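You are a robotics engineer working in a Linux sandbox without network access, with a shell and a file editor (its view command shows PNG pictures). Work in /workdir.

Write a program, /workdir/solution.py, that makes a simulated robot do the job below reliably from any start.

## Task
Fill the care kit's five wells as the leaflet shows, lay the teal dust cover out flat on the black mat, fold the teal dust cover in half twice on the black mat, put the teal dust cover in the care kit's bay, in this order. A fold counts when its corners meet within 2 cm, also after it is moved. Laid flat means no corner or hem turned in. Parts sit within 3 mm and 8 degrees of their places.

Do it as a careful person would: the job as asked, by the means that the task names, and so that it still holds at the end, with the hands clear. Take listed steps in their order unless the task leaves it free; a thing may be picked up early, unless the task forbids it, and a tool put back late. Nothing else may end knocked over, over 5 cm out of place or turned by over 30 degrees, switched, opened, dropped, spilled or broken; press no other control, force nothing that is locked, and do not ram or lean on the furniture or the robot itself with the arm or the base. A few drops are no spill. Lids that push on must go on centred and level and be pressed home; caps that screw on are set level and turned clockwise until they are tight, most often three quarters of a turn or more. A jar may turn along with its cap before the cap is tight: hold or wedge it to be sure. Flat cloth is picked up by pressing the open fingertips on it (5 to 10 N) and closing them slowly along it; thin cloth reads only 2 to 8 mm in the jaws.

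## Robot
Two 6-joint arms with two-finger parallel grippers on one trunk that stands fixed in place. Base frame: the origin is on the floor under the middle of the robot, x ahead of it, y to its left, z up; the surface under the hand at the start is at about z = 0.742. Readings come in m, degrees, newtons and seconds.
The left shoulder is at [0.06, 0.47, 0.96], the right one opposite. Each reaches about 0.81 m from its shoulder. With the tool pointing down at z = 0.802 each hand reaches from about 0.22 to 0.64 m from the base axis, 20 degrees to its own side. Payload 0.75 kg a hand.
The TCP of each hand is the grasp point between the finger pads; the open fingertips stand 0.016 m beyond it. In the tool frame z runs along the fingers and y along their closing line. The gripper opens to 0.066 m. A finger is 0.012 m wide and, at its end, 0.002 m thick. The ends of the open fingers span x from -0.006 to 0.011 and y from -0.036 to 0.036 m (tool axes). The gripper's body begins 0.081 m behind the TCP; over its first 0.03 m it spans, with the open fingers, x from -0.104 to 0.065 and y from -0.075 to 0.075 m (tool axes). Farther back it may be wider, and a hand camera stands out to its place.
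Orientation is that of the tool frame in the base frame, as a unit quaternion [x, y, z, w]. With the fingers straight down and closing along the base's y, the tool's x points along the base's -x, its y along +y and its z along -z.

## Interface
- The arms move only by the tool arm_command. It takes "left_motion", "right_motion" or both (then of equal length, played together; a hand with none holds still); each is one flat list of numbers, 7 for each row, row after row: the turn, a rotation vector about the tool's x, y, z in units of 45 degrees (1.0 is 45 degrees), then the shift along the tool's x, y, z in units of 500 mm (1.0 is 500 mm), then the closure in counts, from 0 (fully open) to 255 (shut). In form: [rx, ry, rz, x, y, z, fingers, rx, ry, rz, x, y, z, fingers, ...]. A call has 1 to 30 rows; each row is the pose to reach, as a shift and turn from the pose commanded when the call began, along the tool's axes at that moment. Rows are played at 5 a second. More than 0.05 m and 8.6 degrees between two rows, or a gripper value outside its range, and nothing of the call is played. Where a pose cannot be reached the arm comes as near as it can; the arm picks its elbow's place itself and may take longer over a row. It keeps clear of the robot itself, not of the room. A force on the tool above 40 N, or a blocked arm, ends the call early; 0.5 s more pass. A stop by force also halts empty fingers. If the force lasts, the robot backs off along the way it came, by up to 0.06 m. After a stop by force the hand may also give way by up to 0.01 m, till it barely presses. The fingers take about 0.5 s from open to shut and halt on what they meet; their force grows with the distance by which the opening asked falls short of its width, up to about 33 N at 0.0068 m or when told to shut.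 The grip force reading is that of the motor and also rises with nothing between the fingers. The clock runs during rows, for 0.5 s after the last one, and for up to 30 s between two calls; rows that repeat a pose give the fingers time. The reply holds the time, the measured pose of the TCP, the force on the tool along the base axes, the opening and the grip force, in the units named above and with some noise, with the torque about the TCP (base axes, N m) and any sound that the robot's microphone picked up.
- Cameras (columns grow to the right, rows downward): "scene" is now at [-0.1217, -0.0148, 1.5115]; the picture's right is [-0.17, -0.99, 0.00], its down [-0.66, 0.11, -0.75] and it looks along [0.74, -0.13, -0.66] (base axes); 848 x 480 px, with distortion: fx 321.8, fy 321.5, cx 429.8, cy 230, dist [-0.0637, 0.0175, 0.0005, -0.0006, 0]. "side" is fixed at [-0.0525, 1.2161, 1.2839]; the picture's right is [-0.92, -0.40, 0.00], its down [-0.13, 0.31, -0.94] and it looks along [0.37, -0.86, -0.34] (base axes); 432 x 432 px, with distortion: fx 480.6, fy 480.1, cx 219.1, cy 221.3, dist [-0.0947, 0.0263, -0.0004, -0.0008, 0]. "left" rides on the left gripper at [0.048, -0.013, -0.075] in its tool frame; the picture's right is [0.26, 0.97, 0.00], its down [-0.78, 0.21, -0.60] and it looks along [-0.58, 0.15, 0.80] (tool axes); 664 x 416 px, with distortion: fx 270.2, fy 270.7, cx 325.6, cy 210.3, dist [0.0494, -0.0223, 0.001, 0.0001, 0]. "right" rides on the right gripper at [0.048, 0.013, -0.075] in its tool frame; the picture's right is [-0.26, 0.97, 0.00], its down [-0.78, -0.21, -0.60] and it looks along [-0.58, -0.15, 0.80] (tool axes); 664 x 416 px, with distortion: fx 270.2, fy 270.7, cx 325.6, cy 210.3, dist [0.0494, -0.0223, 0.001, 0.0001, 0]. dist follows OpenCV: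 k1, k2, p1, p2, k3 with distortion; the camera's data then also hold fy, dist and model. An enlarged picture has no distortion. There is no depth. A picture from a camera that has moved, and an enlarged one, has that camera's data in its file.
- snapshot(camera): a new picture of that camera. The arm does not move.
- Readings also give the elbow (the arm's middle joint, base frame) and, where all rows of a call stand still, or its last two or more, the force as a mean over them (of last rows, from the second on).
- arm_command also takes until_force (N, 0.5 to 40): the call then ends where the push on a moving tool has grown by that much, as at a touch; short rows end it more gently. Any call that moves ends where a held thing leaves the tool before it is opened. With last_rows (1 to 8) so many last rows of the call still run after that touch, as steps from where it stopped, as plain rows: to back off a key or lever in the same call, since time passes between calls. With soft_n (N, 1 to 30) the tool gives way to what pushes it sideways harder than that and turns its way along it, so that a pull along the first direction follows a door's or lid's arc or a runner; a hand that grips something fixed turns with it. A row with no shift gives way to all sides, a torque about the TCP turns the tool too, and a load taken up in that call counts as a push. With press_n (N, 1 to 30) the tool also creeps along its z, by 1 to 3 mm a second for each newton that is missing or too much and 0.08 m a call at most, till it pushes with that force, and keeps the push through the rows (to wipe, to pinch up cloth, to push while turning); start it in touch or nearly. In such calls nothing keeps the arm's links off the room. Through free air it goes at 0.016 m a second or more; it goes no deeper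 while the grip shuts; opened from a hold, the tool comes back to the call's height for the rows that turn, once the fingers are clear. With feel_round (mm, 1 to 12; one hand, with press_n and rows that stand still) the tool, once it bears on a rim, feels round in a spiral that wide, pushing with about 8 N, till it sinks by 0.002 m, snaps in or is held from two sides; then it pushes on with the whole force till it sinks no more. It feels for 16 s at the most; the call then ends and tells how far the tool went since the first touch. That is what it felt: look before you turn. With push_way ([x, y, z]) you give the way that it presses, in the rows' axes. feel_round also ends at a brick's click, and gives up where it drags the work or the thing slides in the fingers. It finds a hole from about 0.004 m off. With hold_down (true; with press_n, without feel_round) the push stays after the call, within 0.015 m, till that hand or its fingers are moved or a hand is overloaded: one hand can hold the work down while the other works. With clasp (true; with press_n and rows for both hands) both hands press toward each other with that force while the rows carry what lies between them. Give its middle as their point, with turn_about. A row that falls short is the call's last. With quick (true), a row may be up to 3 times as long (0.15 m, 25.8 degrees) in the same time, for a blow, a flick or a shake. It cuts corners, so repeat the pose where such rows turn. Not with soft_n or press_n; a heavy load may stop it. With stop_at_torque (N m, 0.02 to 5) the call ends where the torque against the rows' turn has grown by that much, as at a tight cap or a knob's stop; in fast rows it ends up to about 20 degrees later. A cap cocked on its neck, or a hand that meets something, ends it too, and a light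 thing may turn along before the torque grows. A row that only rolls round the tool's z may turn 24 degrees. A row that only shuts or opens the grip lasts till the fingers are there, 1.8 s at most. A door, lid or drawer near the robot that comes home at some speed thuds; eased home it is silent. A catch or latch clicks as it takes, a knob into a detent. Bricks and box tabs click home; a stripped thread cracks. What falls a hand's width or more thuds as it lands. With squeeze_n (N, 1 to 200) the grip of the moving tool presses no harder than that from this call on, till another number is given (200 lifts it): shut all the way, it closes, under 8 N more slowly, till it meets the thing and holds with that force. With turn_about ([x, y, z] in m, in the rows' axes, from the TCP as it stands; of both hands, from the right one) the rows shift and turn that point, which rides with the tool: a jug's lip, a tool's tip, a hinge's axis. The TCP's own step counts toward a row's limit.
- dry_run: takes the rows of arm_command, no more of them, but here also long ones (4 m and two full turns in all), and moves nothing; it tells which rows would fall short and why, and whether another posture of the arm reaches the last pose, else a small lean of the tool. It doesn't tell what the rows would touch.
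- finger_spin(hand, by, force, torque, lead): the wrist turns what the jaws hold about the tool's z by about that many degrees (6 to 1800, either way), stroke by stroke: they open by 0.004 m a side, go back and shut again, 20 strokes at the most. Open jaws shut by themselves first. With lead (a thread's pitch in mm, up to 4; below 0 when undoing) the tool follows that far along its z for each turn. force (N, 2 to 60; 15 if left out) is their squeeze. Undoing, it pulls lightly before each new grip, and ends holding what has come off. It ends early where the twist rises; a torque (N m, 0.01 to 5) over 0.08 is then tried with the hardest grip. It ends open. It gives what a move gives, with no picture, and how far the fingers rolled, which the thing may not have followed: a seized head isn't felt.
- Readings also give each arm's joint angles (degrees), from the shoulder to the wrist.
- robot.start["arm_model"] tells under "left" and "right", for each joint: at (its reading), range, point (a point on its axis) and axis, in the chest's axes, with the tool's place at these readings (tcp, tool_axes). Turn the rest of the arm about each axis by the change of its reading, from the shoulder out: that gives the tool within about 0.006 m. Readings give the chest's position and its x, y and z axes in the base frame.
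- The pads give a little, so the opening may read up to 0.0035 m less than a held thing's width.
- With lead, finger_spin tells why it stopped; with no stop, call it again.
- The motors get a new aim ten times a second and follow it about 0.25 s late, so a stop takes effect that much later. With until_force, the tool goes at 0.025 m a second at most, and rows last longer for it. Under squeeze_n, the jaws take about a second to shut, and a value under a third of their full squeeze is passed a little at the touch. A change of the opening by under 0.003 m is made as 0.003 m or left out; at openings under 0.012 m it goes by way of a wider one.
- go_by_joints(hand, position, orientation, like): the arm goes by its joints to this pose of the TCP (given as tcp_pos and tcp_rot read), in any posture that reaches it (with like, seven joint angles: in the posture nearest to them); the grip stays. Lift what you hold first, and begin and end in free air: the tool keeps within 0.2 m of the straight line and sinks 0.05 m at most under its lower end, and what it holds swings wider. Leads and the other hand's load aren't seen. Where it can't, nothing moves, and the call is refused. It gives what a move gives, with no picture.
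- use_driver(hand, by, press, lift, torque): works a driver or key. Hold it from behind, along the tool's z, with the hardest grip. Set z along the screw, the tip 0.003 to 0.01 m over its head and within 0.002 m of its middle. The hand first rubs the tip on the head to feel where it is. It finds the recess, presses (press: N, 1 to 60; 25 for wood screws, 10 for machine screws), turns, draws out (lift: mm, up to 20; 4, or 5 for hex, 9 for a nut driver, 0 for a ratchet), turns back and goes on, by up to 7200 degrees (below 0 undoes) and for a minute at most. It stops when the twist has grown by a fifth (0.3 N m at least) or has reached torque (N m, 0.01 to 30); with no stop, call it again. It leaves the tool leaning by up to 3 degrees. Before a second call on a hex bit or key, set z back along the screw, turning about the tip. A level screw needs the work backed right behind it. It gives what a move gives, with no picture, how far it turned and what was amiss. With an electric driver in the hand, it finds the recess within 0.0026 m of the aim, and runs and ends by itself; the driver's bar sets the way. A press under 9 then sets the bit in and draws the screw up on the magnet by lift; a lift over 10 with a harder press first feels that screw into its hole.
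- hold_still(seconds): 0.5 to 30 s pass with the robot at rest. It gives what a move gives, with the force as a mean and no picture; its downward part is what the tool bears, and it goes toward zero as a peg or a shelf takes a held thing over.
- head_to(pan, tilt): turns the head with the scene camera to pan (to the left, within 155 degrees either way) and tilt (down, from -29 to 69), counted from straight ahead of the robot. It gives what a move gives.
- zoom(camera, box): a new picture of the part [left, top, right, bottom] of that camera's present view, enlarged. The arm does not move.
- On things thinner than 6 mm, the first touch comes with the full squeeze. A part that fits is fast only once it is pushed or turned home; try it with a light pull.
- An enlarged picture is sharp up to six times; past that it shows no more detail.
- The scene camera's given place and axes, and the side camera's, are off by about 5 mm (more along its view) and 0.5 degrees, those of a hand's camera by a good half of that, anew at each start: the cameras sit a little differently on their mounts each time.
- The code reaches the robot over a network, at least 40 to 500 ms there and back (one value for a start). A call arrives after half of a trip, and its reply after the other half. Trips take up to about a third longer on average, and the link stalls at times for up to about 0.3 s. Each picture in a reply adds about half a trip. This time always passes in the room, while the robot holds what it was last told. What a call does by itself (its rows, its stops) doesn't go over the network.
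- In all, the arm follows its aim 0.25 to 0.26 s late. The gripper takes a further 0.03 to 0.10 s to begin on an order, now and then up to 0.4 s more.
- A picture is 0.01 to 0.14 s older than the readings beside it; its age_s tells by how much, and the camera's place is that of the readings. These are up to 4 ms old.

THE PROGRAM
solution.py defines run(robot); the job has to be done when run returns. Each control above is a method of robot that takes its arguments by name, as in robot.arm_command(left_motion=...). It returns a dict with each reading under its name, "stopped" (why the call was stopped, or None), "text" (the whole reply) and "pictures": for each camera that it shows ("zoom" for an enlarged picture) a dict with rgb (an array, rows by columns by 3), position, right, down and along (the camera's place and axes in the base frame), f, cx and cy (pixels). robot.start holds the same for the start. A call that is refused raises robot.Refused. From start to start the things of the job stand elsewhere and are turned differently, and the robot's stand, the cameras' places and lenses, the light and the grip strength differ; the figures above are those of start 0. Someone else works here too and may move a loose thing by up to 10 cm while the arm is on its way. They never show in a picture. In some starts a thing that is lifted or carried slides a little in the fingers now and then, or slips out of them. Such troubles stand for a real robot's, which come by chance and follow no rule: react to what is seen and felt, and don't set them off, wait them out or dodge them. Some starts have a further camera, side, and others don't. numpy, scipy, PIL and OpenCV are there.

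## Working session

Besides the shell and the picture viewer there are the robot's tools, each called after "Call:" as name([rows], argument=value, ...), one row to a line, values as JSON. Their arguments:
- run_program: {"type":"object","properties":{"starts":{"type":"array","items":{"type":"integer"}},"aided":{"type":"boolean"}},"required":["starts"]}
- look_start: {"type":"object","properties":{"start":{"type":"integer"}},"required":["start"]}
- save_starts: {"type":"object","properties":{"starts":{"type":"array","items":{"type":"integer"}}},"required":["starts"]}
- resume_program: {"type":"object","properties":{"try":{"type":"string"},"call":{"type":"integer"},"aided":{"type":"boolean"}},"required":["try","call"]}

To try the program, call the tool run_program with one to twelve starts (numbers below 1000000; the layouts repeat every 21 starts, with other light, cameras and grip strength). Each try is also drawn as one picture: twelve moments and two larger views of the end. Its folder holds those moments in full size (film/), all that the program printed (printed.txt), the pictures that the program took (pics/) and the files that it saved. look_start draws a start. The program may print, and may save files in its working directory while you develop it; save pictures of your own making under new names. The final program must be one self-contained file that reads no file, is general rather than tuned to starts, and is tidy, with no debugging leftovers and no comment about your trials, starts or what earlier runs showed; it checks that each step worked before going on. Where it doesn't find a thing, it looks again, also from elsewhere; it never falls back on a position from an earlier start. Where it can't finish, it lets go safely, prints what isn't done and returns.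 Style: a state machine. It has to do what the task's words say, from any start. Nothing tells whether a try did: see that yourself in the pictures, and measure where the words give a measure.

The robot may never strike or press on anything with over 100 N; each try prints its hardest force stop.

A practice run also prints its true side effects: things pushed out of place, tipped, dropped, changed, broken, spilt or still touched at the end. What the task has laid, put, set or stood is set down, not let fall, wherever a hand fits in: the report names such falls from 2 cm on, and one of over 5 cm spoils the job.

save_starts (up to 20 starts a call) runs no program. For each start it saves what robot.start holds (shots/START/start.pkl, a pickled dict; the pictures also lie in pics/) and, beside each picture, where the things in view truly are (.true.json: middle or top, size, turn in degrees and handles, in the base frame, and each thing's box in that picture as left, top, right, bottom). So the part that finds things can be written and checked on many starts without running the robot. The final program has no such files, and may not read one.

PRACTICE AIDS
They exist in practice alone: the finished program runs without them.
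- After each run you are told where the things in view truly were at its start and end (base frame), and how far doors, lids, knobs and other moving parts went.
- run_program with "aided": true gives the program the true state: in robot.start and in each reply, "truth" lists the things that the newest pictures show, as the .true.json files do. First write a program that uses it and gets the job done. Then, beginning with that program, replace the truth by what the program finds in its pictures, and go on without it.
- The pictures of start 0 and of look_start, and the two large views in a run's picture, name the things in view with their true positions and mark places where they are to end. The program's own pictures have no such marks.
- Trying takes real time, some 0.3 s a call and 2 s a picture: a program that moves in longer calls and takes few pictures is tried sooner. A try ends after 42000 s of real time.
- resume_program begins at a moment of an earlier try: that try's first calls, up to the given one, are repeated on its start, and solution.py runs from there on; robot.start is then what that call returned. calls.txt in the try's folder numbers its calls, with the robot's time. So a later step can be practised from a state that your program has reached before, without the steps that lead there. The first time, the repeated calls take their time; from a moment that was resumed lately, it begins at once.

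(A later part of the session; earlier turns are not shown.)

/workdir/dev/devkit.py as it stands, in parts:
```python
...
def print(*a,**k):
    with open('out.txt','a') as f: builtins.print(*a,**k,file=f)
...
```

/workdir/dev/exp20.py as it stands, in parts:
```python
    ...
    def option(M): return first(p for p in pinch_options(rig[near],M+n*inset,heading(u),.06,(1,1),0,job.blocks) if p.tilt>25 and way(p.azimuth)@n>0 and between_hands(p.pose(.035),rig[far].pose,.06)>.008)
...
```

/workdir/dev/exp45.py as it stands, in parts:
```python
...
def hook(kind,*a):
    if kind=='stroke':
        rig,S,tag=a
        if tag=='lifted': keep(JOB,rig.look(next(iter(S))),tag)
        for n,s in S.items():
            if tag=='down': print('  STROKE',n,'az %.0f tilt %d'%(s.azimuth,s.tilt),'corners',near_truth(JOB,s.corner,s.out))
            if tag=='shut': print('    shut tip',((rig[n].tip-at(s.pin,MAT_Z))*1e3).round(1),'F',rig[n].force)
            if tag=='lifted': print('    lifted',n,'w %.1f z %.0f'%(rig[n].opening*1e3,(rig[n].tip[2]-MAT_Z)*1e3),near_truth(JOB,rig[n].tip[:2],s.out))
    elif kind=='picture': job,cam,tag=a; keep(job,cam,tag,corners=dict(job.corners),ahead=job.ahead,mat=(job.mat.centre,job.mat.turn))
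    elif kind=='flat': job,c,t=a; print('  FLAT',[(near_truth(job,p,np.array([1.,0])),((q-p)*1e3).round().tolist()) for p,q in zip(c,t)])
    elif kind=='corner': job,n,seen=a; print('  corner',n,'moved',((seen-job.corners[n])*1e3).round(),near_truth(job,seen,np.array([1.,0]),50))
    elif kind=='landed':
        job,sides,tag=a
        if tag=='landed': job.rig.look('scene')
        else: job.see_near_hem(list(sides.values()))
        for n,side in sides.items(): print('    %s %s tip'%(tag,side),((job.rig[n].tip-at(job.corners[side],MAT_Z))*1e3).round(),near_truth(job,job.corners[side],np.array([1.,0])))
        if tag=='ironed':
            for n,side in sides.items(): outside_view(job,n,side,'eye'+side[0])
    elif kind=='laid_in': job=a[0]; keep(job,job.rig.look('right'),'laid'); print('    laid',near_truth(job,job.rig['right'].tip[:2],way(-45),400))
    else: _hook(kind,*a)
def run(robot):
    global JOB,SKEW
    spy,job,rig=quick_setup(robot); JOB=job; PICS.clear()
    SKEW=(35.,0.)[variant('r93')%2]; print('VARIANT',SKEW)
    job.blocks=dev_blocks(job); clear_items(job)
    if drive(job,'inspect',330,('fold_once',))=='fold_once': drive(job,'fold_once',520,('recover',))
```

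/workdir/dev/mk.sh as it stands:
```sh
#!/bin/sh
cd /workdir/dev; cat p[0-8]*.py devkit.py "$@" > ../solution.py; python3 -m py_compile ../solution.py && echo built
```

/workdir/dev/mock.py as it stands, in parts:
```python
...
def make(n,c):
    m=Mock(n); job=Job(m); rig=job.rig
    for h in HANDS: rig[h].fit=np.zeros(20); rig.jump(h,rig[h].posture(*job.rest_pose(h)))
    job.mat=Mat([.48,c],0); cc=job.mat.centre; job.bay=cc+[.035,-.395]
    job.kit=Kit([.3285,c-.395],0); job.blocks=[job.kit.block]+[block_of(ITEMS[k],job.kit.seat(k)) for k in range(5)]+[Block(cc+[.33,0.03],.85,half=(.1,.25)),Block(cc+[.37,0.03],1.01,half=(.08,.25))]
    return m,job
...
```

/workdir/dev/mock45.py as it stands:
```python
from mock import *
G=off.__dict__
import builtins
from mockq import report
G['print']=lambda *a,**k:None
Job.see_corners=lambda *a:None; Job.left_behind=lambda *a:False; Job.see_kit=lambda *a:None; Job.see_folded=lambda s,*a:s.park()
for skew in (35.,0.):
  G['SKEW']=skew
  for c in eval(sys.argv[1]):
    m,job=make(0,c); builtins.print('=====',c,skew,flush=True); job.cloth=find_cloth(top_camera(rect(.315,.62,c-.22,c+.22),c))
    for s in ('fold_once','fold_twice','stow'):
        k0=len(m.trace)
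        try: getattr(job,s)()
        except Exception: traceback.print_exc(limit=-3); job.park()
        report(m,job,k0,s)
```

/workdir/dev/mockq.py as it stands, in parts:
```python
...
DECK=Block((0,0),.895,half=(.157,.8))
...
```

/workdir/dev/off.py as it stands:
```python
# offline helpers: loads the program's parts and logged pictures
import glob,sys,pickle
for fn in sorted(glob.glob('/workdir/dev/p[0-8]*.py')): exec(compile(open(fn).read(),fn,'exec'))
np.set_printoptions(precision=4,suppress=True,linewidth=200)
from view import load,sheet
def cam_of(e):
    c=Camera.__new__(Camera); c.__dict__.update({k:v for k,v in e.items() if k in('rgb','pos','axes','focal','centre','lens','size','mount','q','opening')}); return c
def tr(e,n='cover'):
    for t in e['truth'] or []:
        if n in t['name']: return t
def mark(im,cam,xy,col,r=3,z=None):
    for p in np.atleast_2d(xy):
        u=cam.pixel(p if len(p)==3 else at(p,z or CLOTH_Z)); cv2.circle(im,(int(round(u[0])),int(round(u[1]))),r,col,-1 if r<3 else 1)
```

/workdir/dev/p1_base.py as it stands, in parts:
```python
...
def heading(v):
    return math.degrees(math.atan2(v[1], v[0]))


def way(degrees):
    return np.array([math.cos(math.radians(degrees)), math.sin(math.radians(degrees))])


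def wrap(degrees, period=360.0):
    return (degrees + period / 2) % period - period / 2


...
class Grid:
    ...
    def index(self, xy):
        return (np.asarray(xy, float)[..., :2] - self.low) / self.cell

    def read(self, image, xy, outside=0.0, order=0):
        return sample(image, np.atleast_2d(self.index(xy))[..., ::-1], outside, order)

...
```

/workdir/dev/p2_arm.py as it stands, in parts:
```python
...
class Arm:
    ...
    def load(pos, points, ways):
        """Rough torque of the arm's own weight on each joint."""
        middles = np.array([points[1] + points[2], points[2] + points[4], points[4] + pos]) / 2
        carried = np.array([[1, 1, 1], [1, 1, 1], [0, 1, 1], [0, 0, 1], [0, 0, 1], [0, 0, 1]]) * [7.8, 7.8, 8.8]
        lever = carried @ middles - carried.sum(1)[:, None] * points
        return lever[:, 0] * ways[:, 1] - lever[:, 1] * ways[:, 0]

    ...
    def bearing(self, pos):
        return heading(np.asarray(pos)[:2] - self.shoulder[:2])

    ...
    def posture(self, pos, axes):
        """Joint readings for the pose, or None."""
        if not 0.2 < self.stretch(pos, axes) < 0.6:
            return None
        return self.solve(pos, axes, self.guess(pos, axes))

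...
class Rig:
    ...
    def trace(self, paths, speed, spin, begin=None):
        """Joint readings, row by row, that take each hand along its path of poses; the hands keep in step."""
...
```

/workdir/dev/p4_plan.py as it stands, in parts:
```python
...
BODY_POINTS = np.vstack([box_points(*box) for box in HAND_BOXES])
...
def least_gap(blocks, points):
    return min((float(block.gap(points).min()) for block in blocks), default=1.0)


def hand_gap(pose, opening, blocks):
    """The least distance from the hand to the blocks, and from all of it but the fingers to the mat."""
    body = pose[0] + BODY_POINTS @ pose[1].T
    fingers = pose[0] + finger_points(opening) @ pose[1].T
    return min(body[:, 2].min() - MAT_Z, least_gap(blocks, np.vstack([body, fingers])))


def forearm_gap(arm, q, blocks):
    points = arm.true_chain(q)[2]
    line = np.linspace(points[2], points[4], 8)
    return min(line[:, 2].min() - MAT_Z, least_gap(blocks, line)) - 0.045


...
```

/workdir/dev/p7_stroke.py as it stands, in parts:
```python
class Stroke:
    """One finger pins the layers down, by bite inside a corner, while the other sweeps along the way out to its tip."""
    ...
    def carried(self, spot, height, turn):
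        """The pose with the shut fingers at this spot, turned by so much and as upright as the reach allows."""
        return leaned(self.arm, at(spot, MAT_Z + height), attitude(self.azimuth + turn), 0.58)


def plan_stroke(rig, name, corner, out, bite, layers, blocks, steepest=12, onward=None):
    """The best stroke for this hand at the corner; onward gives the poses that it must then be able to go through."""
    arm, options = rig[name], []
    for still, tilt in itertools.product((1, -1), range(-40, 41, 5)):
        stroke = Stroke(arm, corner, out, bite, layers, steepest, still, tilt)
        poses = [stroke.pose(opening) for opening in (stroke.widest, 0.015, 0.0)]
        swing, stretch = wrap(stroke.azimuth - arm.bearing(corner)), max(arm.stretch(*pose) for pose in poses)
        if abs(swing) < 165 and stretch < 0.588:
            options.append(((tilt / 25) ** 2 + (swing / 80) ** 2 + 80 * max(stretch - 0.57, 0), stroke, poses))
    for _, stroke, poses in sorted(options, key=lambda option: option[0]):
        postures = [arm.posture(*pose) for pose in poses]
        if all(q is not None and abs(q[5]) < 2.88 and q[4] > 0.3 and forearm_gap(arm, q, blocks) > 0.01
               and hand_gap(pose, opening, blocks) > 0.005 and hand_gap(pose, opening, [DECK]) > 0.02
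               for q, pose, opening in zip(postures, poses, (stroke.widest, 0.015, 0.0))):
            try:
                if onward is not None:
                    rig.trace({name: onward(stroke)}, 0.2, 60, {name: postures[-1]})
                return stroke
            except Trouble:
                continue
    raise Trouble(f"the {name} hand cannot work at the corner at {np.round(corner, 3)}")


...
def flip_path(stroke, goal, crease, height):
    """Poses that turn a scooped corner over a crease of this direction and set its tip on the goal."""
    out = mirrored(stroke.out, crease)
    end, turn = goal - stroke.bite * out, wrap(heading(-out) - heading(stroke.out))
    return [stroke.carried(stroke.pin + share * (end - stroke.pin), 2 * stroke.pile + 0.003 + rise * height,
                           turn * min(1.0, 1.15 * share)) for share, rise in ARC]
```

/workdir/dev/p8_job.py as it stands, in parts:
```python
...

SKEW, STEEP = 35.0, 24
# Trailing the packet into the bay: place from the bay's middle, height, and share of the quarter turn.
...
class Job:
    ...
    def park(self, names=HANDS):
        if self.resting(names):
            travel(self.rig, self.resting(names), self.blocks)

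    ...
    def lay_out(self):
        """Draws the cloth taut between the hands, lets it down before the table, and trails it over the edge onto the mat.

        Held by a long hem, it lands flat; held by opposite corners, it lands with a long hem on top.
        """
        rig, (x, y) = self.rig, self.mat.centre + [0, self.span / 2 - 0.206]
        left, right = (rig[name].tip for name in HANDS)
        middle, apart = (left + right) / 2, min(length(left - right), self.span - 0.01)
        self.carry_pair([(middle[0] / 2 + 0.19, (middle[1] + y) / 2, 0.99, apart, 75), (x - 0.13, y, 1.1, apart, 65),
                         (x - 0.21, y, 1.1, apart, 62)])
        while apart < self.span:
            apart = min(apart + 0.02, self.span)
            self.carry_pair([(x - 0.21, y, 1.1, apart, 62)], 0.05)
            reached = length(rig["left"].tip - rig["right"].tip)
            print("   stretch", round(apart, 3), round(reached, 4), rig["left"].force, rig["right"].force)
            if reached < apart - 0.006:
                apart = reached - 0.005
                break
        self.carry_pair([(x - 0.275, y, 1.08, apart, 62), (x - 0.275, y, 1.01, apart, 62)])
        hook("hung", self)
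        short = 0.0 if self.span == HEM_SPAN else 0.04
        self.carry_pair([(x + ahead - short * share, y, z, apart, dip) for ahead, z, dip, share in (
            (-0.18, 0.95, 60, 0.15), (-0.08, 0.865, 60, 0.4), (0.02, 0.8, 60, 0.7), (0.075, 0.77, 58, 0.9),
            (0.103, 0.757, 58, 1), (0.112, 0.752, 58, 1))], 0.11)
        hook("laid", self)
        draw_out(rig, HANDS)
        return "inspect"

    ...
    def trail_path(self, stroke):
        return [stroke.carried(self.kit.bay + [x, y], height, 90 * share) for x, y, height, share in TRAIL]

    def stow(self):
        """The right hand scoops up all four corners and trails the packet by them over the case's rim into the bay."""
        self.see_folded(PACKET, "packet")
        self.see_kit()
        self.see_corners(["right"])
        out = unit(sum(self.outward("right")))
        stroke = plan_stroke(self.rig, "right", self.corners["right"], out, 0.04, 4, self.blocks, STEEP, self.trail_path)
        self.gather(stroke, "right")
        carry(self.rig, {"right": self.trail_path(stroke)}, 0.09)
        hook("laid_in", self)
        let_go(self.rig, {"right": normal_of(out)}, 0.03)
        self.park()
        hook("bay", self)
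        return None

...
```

```bash
cd /workdir/dev; python3 - <<'E'
s=open('p7_stroke.py').read()
a=s.index("def plan_stroke("); b=s.index("    for _, stroke, poses in sorted")
s=s[:a]+'''def plan_stroke(rig, name, corner, out, bite, layers, blocks, onward=None):
    """The best stroke for this hand at the corner; onward gives the poses that it must then be able to go through."""
    arm, options, bank = rig[name], [], min(6 * layers, 24)
    for off, share, still, tilt in itertools.product(range(-24, 25, 8), (1, 0.75, 0.5), (1, -1), range(-48, 49, 6)):
        stroke = Stroke(arm, corner, way(heading(out) + off), bite, layers, share * bank, still, tilt)
        swing = wrap(stroke.azimuth - arm.bearing(corner))
        if abs(swing) < 165 and arm.stretch(*stroke.pose(0.0)) < 0.588:
            poses = [stroke.pose(opening) for opening in (stroke.widest, 0.015, 0.0)]
            stretch = max(arm.stretch(*pose) for pose in poses)
            cost = (off / 14) ** 2 + 4 * (1 - share) + (tilt / 25) ** 2 + (swing / 80) ** 2 + 80 * max(stretch - 0.57, 0)
            options += [(cost, stroke, poses)] * bool(stretch < 0.588)
'''+s[b:]
s=s.replace('''        postures = [arm.posture(*pose) for pose in poses]
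        if all(q is not None and abs(q[5]) < 2.88 and q[4] > 0.3 and forearm_gap(arm, q, blocks) > 0.01
               and hand_gap(pose, opening, blocks) > 0.005 and hand_gap(pose, opening, [DECK]) > 0.02
               for q, pose, opening in zip(postures, poses, (stroke.widest, 0.015, 0.0))):
''','''        if any(hand_gap(pose, opening, blocks) < 0.007 or least_gap([DECK], pose[0] + BODY_POINTS @ pose[1].T) < 0.02
               for pose, opening in zip(poses, (stroke.widest, 0.015, 0.0))):
            continue
        postures = [arm.posture(*pose) for pose in poses]
        if all(q is not None and abs(q[5]) < 2.88 and q[4] > 0.3 and forearm_gap(arm, q, blocks) > 0.01 for q in postures):
''')
open('p7_stroke.py','w').write(s)
s=open('p8_job.py').read()
s=s.replace("self.blocks, STEEP, self.trail_path","self.blocks, self.trail_path").replace("SKEW, STEEP = 35.0, 24","SKEW = 35.0")
s=s.replace("return [stroke.carried(self.kit.bay + [x, y], height, 90 * share) for","turn = -50 - heading(stroke.out) % 360 + 360\n        return [stroke.carried(self.kit.bay + [x, y], height, turn * share) for")
open('p8_job.py','w').write(s)
s=open('mock45.py').read()
s=s.replace("except Exception: traceback.print_exc(limit=-3); job.park()","except Trouble as e: builtins.print('   TROUBLE',e); job.park()")
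s=s.replace("for skew in","_p=G['plan_stroke']\ndef ps(*a,**k):\n    t=time.time(); s=_p(*a,**k); builtins.print('      %s out %.0f az %.0f tilt %d steep %.0f (%.1fs)'%(s.arm.name,heading(s.out),wrap(s.azimuth),s.tilt,np.degrees(s.steepest),time.time()-t)); return s\nimport time; G['plan_stroke']=ps\nfor skew in")
open('mock45.py','w').write(s)
s=open('exp45.py').read()
s=s.replace("'az %.0f tilt %d'%(s.azimuth,s.tilt)","'out %.0f az %.0f tilt %d steep %.0f'%(heading(s.out),s.azimuth,s.tilt,np.degrees(s.steepest))")
open('exp45.py','w').write(s)
E
python3 -u mock45.py "(.12,-.08,-.18)" 2>&1 | cut -c1-150; python3 - <<'E'
import pickle,numpy as np
np.set_printoptions(precision=2,suppress=True,linewidth=200)
f=open('/workdir/runs/092_start4/joints.pkl','rb')
while 1:
    try: d=pickle.load(f)
    except EOFError: break
    if 113<=d['n']<=118: r=d['right']; print(d['n'],d['ok'],np.degrees(r[0]-r[1]),r[2],r[3],np.degrees(r[1]))
E
```

```text
===== 0.12 35.0
      left out 35 az -55 tilt 18 steep 6 (0.1s)
   TROUBLE the right hand cannot work at the corner at [ 0.621 -0.103]
   fold_once t4 gap 327 betw 100 deck 0.199 left left dq4 0.00 q5 1.56 q6 0.00 q4 0.00 lean 0 right dq4 0.00 q5 1.56 q6 0.00 q4 0.00 lean 0
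      left out 135 az 45 tilt -6 steep 12 (0.1s)
      left out -135 az -45 tilt 24 steep 24 (0.1s)
   fold_twice t37 gap 38 betw 100 deck 0.038 left left dq4 0.19 q5 0.34 q6 1.29 q4 0.57 lean 24 right dq4 0.00 q5 1.56 q6 0.00 q4 0.00 lean 0
      right out -135 az -45 tilt 12 steep 24 (0.1s)
   stow t72 gap 7 betw 100 deck 0.030 right left dq4 0.01 q5 0.85 q6 0.49 q4 0.20 lean 24 right dq4 0.23 q5 0.47 q6 2.60 q4 0.79 lean 26
===== -0.08 35.0
      left out 43 az -47 tilt 24 steep 6 (0.1s)
      right out -35 az 55 tilt 18 steep 6 (0.1s)
      left out 137 az -133 tilt 0 steep 12 (0.1s)
      right out -145 az -55 tilt 6 steep 12 (0.1s)
   fold_once t40 gap 3 betw 100 deck 0.035 left left dq4 0.06 q5 0.79 q6 1.47 q4 0.30 lean 24 right dq4 0.10 q5 0.56 q6 1.75 q4 0.36 lean 18
      right out 143 az 53 tilt 30 steep 12 (0.1s)
      right out -151 az 119 tilt -12 steep 24 (0.2s)
   fold_twice t95 gap 9 betw 100 deck 0.025 right left dq4 0.00 q5 1.01 q6 1.41 q4 0.00 lean 0 right dq4 0.12 q5 0.58 q6 1.70 q4 0.50 lean 31
      right out -127 az -37 tilt -6 steep 18 (0.2s)
   stow t131 gap 8 betw 100 deck 0.050 right left dq4 0.00 q5 1.55 q6 0.00 q4 0.00 lean 0 right dq4 0.37 q5 0.31 q6 1.27 q4 0.87 lean 19
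===== -0.18 35.0
      left out 43 az -47 tilt 42 steep 6 (0.0s)
      right out -35 az 55 tilt 18 steep 6 (0.1s)
      left out 137 az -133 tilt 0 steep 12 (0.1s)
      right out -137 az -47 tilt -6 steep 12 (0.1s)
   fold_once t41 gap 3 betw 100 deck 0.035 left left dq4 0.12 q5 0.42 q6 1.35 q4 0.49 lean 42 right dq4 0.15 q5 0.48 q6 1.90 q4 0.39 lean 19
      right out 135 az 45 tilt 6 steep 12 (0.1s)
      right out -119 az -29 tilt 0 steep 24 (0.2s)
   fold_twice t81 gap 16 betw 100 deck 0.049 right left dq4 0.00 q5 1.21 q6 1.29 q4 0.00 lean 0 right dq4 0.07 q5 0.50 q6 1.24 q4 0.25 lean 13
      right out -119 az -29 tilt 0 steep 24 (0.2s)
   stow t112 gap 7 betw 100 deck 0.056 right left dq4 0.00 q5 1.55 q6 0.00 q4 0.00 lean 0 right dq4 0.49 q5 0.29 q6 1.01 q4 1.41 lean 24
===== 0.12 0.0
      left out 8 az -82 tilt 6 steep 6 (0.1s)
   TROUBLE the right hand cannot work at the corner at [ 0.621 -0.094]
   fold_once t4 gap 327 betw 100 deck 0.199 left left dq4 0.00 q5 1.56 q6 0.00 q4 0.00 lean 0 right dq4 0.00 q5 1.56 q6 0.00 q4 0.00 lean 0
      left out 135 az 45 tilt -6 steep 12 (0.1s)
      left out -135 az -45 tilt 24 steep 24 (0.1s)
   fold_twice t37 gap 38 betw 100 deck 0.038 left left dq4 0.19 q5 0.34 q6 1.29 q4 0.57 lean 24 right dq4 0.00 q5 1.56 q6 0.00 q4 0.00 lean 0
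      right out -135 az -45 tilt 12 steep 24 (0.1s)
   stow t72 gap 7 betw 100 deck 0.030 right left dq4 0.01 q5 0.85 q6 0.49 q4 0.20 lean 24 right dq4 0.23 q5 0.47 q6 2.60 q4 0.79 lean 26
===== -0.08 0.0
      left out 16 az -74 tilt 36 steep 6 (0.1s)
      right out -8 az 82 tilt 12 steep 6 (0.1s)
      left out 164 az -106 tilt 0 steep 12 (0.1s)
      right out -172 az 98 tilt 0 steep 12 (0.1s)
   fold_once t38 gap 12 betw 100 deck 0.062 left left dq4 0.20 q5 0.78 q6 1.29 q4 0.71 lean 36 right dq4 0.06 q5 0.57 q6 1.27 q4 0.25 lean 13
      right out 143 az 53 tilt 30 steep 12 (0.1s)
      right out -151 az 119 tilt -12 steep 24 (0.2s)
   fold_twice t88 gap 9 betw 100 deck 0.025 right left dq4 0.00 q5 1.02 q6 0.95 q4 0.00 lean 0 right dq4 0.12 q5 0.58 q6 1.62 q4 0.50 lean 31
      right out -127 az -37 tilt -6 steep 18 (0.2s)
   stow t124 gap 8 betw 100 deck 0.050 right left dq4 0.00 q5 1.55 q6 0.00 q4 0.00 lean 0 right dq4 0.37 q5 0.31 q6 1.27 q4 0.87 lean 19
===== -0.18 0.0
   TROUBLE the left hand cannot work at the corner at [0.62  0.031]
   fold_once t4 gap 201 betw 100 deck 0.199 left left dq4 0.00 q5 1.56 q6 0.00 q4 0.00 lean 0 right dq4 0.00 q5 1.56 q6 0.00 q4 0.00 lean 0
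      right out 135 az 45 tilt 6 steep 12 (0.1s)
      right out -119 az -29 tilt 0 steep 24 (0.2s)
   fold_twice t39 gap 16 betw 100 deck 0.049 right left dq4 0.00 q5 1.56 q6 0.00 q4 0.00 lean 0 right dq4 0.07 q5 0.50 q6 1.24 q4 0.25 lean 13
      right out -119 az -29 tilt 0 steep 24 (0.2s)
   stow t69 gap 7 betw 100 deck 0.056 right left dq4 0.00 q5 1.56 q6 0.00 q4 0.00 lean 0 right dq4 0.49 q5 0.29 q6 1.01 q4 1.41 lean 24
113 True [-0.27  0.34  0.12 -0.04 -0.75 -0.22] [3.9 1.5 5.9] [-0.28  0.28  0.06] [ 33.24  14.7  129.54  -0.39  30.72  78.6 ]
114 True [-0.06 -0.34  0.18 -0.35 -0.32  0.32] [3.2 3.8 4. ] [-0.15  0.15  0.07] [ 32.23  18.71 133.4    5.11  18.1   72.3 ]
115 False [ 0.   -0.9  -0.19  0.    0.    0.  ] [0.7 0.6 5.5] [ 0.03 -0.17 -0.09] [ 31.59  18.85 134.44   6.8   17.08  70.2 ]
116 True [ 0.44  0.8  -0.8  -0.56 -0.05  1.05] [-15.7 -11.8  20.4] [ 0.17 -0.33  0.04] [ 32.56  20.85 130.68   7.09  16.6   70.6 ]
117 True [ 0.43  0.75 -0.69 -0.56 -0.14  1.05] [-14.2 -11.6  18.9] [ 0.18 -0.29  0.05] [ 32.57  20.9  130.57   7.1   16.68  70.6 ]
118 True [ 0.28 -0.28 -1.03 -0.26  0.98  0.63] [-10.4  -7.5   1.9] [ 0.26 -0.24 -0.03] [ 34.38  20.72 120.64  -2.77  37.92  81.6 ]
```

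```bash
cd /workdir/dev; python3 - <<'E'
s=open('p7_stroke.py').read()
s=s.replace("for _, stroke, poses in sorted(options, key=lambda option: option[0]):","for bend, (_, stroke, poses) in itertools.product((0.5, 0.3), sorted(options, key=lambda option: option[0])):").replace("q[4] > 0.3 and forearm","q[4] > bend and forearm")
open('p7_stroke.py','w').write(s)
E
cat > t1.py <<'E'
from mock import *
m,job=make(0,.12); arm=job.rig['right']
for tilt in (24,30,36,42):
    s=Stroke(arm,np.array([.621,-.103]),way(-35),.033,1,6,1,tilt); P=[s.pose(o) for o in(s.widest,.015,0)]
    print(tilt,[round(arm.stretch(*p),3) for p in P],[round(hand_gap(p,o,job.blocks),3) for p,o in zip(P,(s.widest,.015,0))],[arm.posture(*p) is not None and round(forearm_gap(arm,arm.posture(*p),job.blocks),3) for p in P])
    path=flip_path(s,np.array([.315,-.1]),np.array([0,1.]),.1); print([(round(arm.stretch(*p),3),arm.posture(*p) is not None and arm.posture(*p)[5].round(2)) for p in path])
    try: job.rig.trace({'right':path},.2,60,{'right':arm.posture(*P[-1])})
    except Exception as e: print(e)
E
python3 t1.py
```

```text
24 [np.float64(0.596), np.float64(0.595), np.float64(0.592)] [0.008, 0.013, 0.014] [False, False, 0.122]
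[(np.float64(0.576), np.float64(-0.4)), (np.float64(0.575), np.float64(-0.56)), (np.float64(0.574), np.float64(-0.9)), (np.float64(0.532), np.float64(-1.13)), (np.float64(0.503), np.float64(-1.29)), (np.float64(0.488), np.float64(-1.25)), (np.float64(0.481), np.float64(-1.23))]
30 [np.float64(0.58), np.float64(0.579), np.float64(0.576)] [0.004, 0.005, 0.005] [0.115, 0.114, 0.115]
[(np.float64(0.576), np.float64(-0.4)), (np.float64(0.575), np.float64(-0.56)), (np.float64(0.574), np.float64(-0.9)), (np.float64(0.532), np.float64(-1.13)), (np.float64(0.503), np.float64(-1.29)), (np.float64(0.488), np.float64(-1.25)), (np.float64(0.481), np.float64(-1.23))]
36 [np.float64(0.567), np.float64(0.565), np.float64(0.562)] [0.0, 0.0, 0.0] [0.103, 0.103, 0.103]
[(np.float64(0.576), np.float64(-0.4)), (np.float64(0.575), np.float64(-0.56)), (np.float64(0.574), np.float64(-0.9)), (np.float64(0.532), np.float64(-1.13)), (np.float64(0.503), np.float64(-1.29)), (np.float64(0.488), np.float64(-1.25)), (np.float64(0.481), np.float64(-1.23))]
42 [np.float64(0.555), np.float64(0.553), np.float64(0.55)] [0.0, 0.0, 0.0] [0.09, 0.089, 0.09]
[(np.float64(0.576), np.float64(-0.4)), (np.float64(0.575), np.float64(-0.56)), (np.float64(0.574), np.float64(-0.9)), (np.float64(0.532), np.float64(-1.13)), (np.float64(0.503), np.float64(-1.29)), (np.float64(0.488), np.float64(-1.25)), (np.float64(0.481), np.float64(-1.23))]
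```

```bash
cd /workdir/dev; python3 - <<'E'
s=open('p7_stroke.py').read()
s=s.replace("blocks) < 0.007 or","blocks) < 0.004 or").replace("range(-48, 49, 6)","range(-48, 49, 4)").replace("range(-24, 25, 8)","range(-32, 33, 8)")
open('p7_stroke.py','w').write(s)
s=open('p8_job.py').read()
s=s.replace("(0.103, 0.757, 58, 1), (0.112, 0.752, 58, 1))","(0.097, 0.757, 58, 1), (0.106, 0.752, 58, 1))").replace("(0.075, 0.77, 58, 0.9)","(0.07, 0.77, 58, 0.9)")
open('p8_job.py','w').write(s)
E
python3 -u mock45.py "(.12,-.08,-.18)" 2>&1 | cut -c1-170 | grep -v '^      left out 1[36]\|^      right out -1[347]. az .* steep 12'; grep -h 'SEE inspect' ../runs/085_start*/out.txt | grep 'open 0.9' | cut -c1-170 | head -14
```

```text
===== 0.12 35.0
      left out 35 az -55 tilt 16 steep 6 (0.2s)
      right out -43 az 47 tilt 28 steep 6 (0.1s)
   fold_once t44 gap 0 betw 100 deck 0.035 right left dq4 0.10 q5 0.52 q6 1.73 q4 0.38 lean 19 right dq4 0.06 q5 0.74 q6 1.42 q4 0.31 lean 30
      left out 127 az 37 tilt -12 steep 12 (0.3s)
      left out -135 az -45 tilt 24 steep 24 (0.1s)
   fold_twice t87 gap 42 betw 100 deck 0.038 left left dq4 0.16 q5 0.50 q6 1.17 q4 0.63 lean 24 right dq4 0.00 q5 1.07 q6 1.36 q4 0.00 lean 0
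      right out -135 az -45 tilt 16 steep 24 (0.3s)
   stow t122 gap 15 betw 100 deck 0.025 right left dq4 0.01 q5 0.85 q6 0.49 q4 0.20 lean 24 right dq4 0.21 q5 0.55 q6 2.68 q4 0.84 lean 28
===== -0.08 35.0
      left out 35 az -55 tilt 28 steep 6 (0.1s)
      right out -35 az 55 tilt 16 steep 6 (0.1s)
      left out 145 az -125 tilt 0 steep 12 (0.2s)
   fold_once t44 gap 0 betw 100 deck 0.040 right left dq4 0.16 q5 0.71 q6 1.34 q4 0.44 lean 28 right dq4 0.11 q5 0.56 q6 1.63 q4 0.39 lean 19
      right out 143 az 53 tilt 32 steep 12 (0.1s)
      right out -151 az 119 tilt -24 steep 24 (0.5s)
   fold_twice t94 gap 9 betw 100 deck 0.023 right left dq4 0.00 q5 1.01 q6 1.28 q4 0.00 lean 0 right dq4 0.10 q5 0.57 q6 1.62 q4 0.55 lean 33
      right out -127 az -37 tilt -16 steep 18 (0.4s)
   stow t128 gap 4 betw 100 deck 0.039 right left dq4 0.00 q5 1.55 q6 0.00 q4 0.00 lean 0 right dq4 0.25 q5 0.52 q6 1.27 q4 0.90 lean 24
===== -0.18 35.0
      left out 27 az -63 tilt 48 steep 6 (0.1s)
      right out -35 az 55 tilt 16 steep 6 (0.2s)
      left out 153 az -117 tilt 0 steep 12 (0.2s)
   fold_once t47 gap -1 betw 100 deck 0.040 right left dq4 0.33 q5 0.48 q6 1.23 q4 0.98 lean 48 right dq4 0.10 q5 0.48 q6 1.90 q4 0.35 lean 19
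      right out 135 az 45 tilt 4 steep 12 (0.1s)
      right out -135 az -45 tilt -16 steep 18 (0.4s)
   fold_twice t87 gap 16 betw 100 deck 0.052 right left dq4 0.00 q5 1.21 q6 1.02 q4 0.00 lean 0 right dq4 0.10 q5 0.50 q6 1.24 q4 0.33 lean 19
      right out -127 az -37 tilt -12 steep 18 (0.4s)
   stow t116 gap 7 betw 100 deck 0.078 right left dq4 0.00 q5 1.55 q6 0.00 q4 0.00 lean 0 right dq4 0.25 q5 0.52 q6 1.01 q4 0.83 lean 21
===== 0.12 0.0
      left out -0 az -90 tilt 8 steep 6 (0.2s)
   TROUBLE the right hand cannot work at the corner at [ 0.621 -0.094]
   fold_once t4 gap 327 betw 100 deck 0.199 left left dq4 0.00 q5 1.56 q6 0.00 q4 0.00 lean 0 right dq4 0.00 q5 1.56 q6 0.00 q4 0.00 lean 0
      left out 127 az 37 tilt -12 steep 12 (0.3s)
      left out -135 az -45 tilt 24 steep 24 (0.1s)
   fold_twice t37 gap 42 betw 100 deck 0.038 left left dq4 0.16 q5 0.50 q6 1.17 q4 0.63 lean 24 right dq4 0.00 q5 1.56 q6 0.00 q4 0.00 lean 0
      right out -135 az -45 tilt 16 steep 24 (0.3s)
   stow t72 gap 15 betw 100 deck 0.025 right left dq4 0.01 q5 0.85 q6 0.49 q4 0.20 lean 24 right dq4 0.21 q5 0.55 q6 2.68 q4 0.84 lean 28
===== -0.08 0.0
      right out -8 az 82 tilt 12 steep 6 (0.2s)
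   fold_once t38 gap 12 betw 100 deck 0.062 left left dq4 0.20 q5 0.78 q6 1.29 q4 0.71 lean 36 right dq4 0.08 q5 0.57 q6 1.27 q4 0.26 lean 15
      right out 143 az 53 tilt 32 steep 12 (0.1s)
      right out -151 az 119 tilt -24 steep 24 (0.5s)
   fold_twice t88 gap 9 betw 100 deck 0.023 right left dq4 0.00 q5 1.02 q6 0.95 q4 0.00 lean 0 right dq4 0.10 q5 0.57 q6 1.62 q4 0.55 lean 33
      right out -127 az -37 tilt -16 steep 18 (0.4s)
   stow t123 gap 4 betw 100 deck 0.039 right left dq4 0.00 q5 1.55 q6 0.00 q4 0.00 lean 0 right dq4 0.25 q5 0.52 q6 1.27 q4 0.90 lean 24
===== -0.18 0.0
      left out 32 az -58 tilt 48 steep 6 (0.1s)
      right out -0 az 90 tilt 0 steep 6 (0.2s)
      left out 148 az -122 tilt 0 steep 12 (0.2s)
      right out 180 az 90 tilt -16 steep 12 (0.3s)
   fold_once t38 gap -1 betw 100 deck 0.043 left left dq4 0.37 q5 0.40 q6 1.16 q4 0.93 lean 48 right dq4 0.11 q5 0.48 q6 1.44 q4 0.39 lean 19
      right out 135 az 45 tilt 4 steep 12 (0.1s)
      right out -135 az -45 tilt -16 steep 18 (0.4s)
   fold_twice t79 gap 16 betw 100 deck 0.052 right left dq4 0.00 q5 1.23 q6 1.10 q4 0.00 lean 0 right dq4 0.10 q5 0.50 q6 1.24 q4 0.33 lean 19
      right out -127 az -37 tilt -12 steep 18 (0.4s)
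   stow t108 gap 7 betw 100 deck 0.078 right left dq4 0.00 q5 1.55 q6 0.00 q4 0.00 lean 0 right dq4 0.25 q5 0.52 q6 1.01 q4 0.83 lean 21
SEE inspect 74 open 0.95 top 0.770 [[0.335, -0.104, 0.743], [0.614, -0.086, 0.745], [0.601, 0.332, 0.77], [0.307, 0.334, 0.744]] sides [0.28  0.419 0.295 0.439] diag [0.5
SEE inspect 84 open 0.95 top 0.770 [[0.334, -0.103, 0.748], [0.616, -0.085, 0.744], [0.601, 0.332, 0.77], [0.307, 0.332, 0.743]] sides [0.283 0.418 0.295 0.436] diag [0.5
SEE inspect 56 open 0.99 top 0.765 [[0.325, 0.155, 0.743], [0.622, 0.135, 0.765], [0.606, -0.291, 0.755], [0.31, -0.277, 0.755]] sides [0.298 0.426 0.296 0.432] diag [0.5
SEE inspect 58 open 0.97 top 0.754 [[0.329, 0.137, 0.743], [0.63, 0.135, 0.75], [0.639, -0.29, 0.754], [0.332, -0.299, 0.743]] sides [0.301 0.425 0.307 0.436] diag [0.528
SEE inspect 73 open 0.97 top 0.765 [[0.64, 0.13, 0.747], [0.341, 0.149, 0.743], [0.312, -0.286, 0.743], [0.607, -0.283, 0.765]] sides [0.3   0.436 0.296 0.415] diag [0.53
SEE inspect 88 open 0.97 top 0.758 [[0.321, 0.154, 0.743], [0.629, 0.129, 0.758], [0.606, -0.293, 0.756], [0.306, -0.282, 0.743]] sides [0.309 0.423 0.3   0.436] diag [0.
SEE inspect 60 open 0.96 top 0.767 [[0.614, 0.119, 0.756], [0.304, 0.123, 0.743], [0.334, -0.314, 0.743], [0.628, -0.292, 0.767]] sides [0.31  0.438 0.296 0.411] diag [0.
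SEE inspect 75 open 0.94 top 0.759 [[0.304, 0.152, 0.746], [0.6, 0.139, 0.755], [0.613, -0.27, 0.748], [0.3, -0.284, 0.743]] sides [0.296 0.409 0.313 0.436] diag [0.523 0
SEE inspect 90 open 0.95 top 0.769 [[0.584, 0.138, 0.75], [0.318, 0.138, 0.743], [0.317, -0.299, 0.745], [0.613, -0.282, 0.769]] sides [0.266 0.437 0.297 0.421] diag [0.5
SEE inspect 68 open 0.97 top 0.773 [[0.615, 0.334, 0.773], [0.336, 0.343, 0.743], [0.324, -0.092, 0.743], [0.639, -0.086, 0.753]] sides [0.281 0.435 0.315 0.421] diag [0.
SEE inspect 78 open 0.97 top 0.760 [[0.636, 0.345, 0.747], [0.323, 0.333, 0.743], [0.325, -0.084, 0.75], [0.639, -0.086, 0.753]] sides [0.313 0.417 0.314 0.431] diag [0.5
SEE inspect 63 open 0.97 top 0.757 [[0.626, 0.141, 0.747], [0.315, 0.158, 0.743], [0.311, -0.28, 0.743], [0.61, -0.281, 0.744]] sides [0.311 0.438 0.299 0.422] diag [0.52
SEE inspect 78 open 0.96 top 0.761 [[0.321, 0.153, 0.749], [0.628, 0.133, 0.761], [0.6, -0.288, 0.756], [0.314, -0.279, 0.755]] sides [0.308 0.422 0.286 0.432] diag [0.52
SEE inspect 71 open 0.97 top 0.763 [[0.615, -0.371, 0.755], [0.317, -0.364, 0.763], [0.339, 0.068, 0.743], [0.642, 0.048, 0.743]] sides [0.298 0.433 0.304 0.42 ] diag [0.
```

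```bash
cd /workdir/dev; sed -i "s/    SKEW=(35.,0.)\[variant('r93')%2\]; print('VARIANT',SKEW)//" exp45.py; python3 - <<'E'
s=open('p8_job.py').read()
s=s.replace("rig, (x, y) = self.rig, self.mat.centre + [0, self.span / 2 - 0.206]","rig, (x, y) = self.rig, self.mat.centre + [np.interp(self.mat.centre[1], [-0.18, -0.1], [-0.012, 0]), self.span / 2 - 0.206]")
open('p8_job.py','w').write(s)
E
./mk.sh exp45.py
```

```text
built
```

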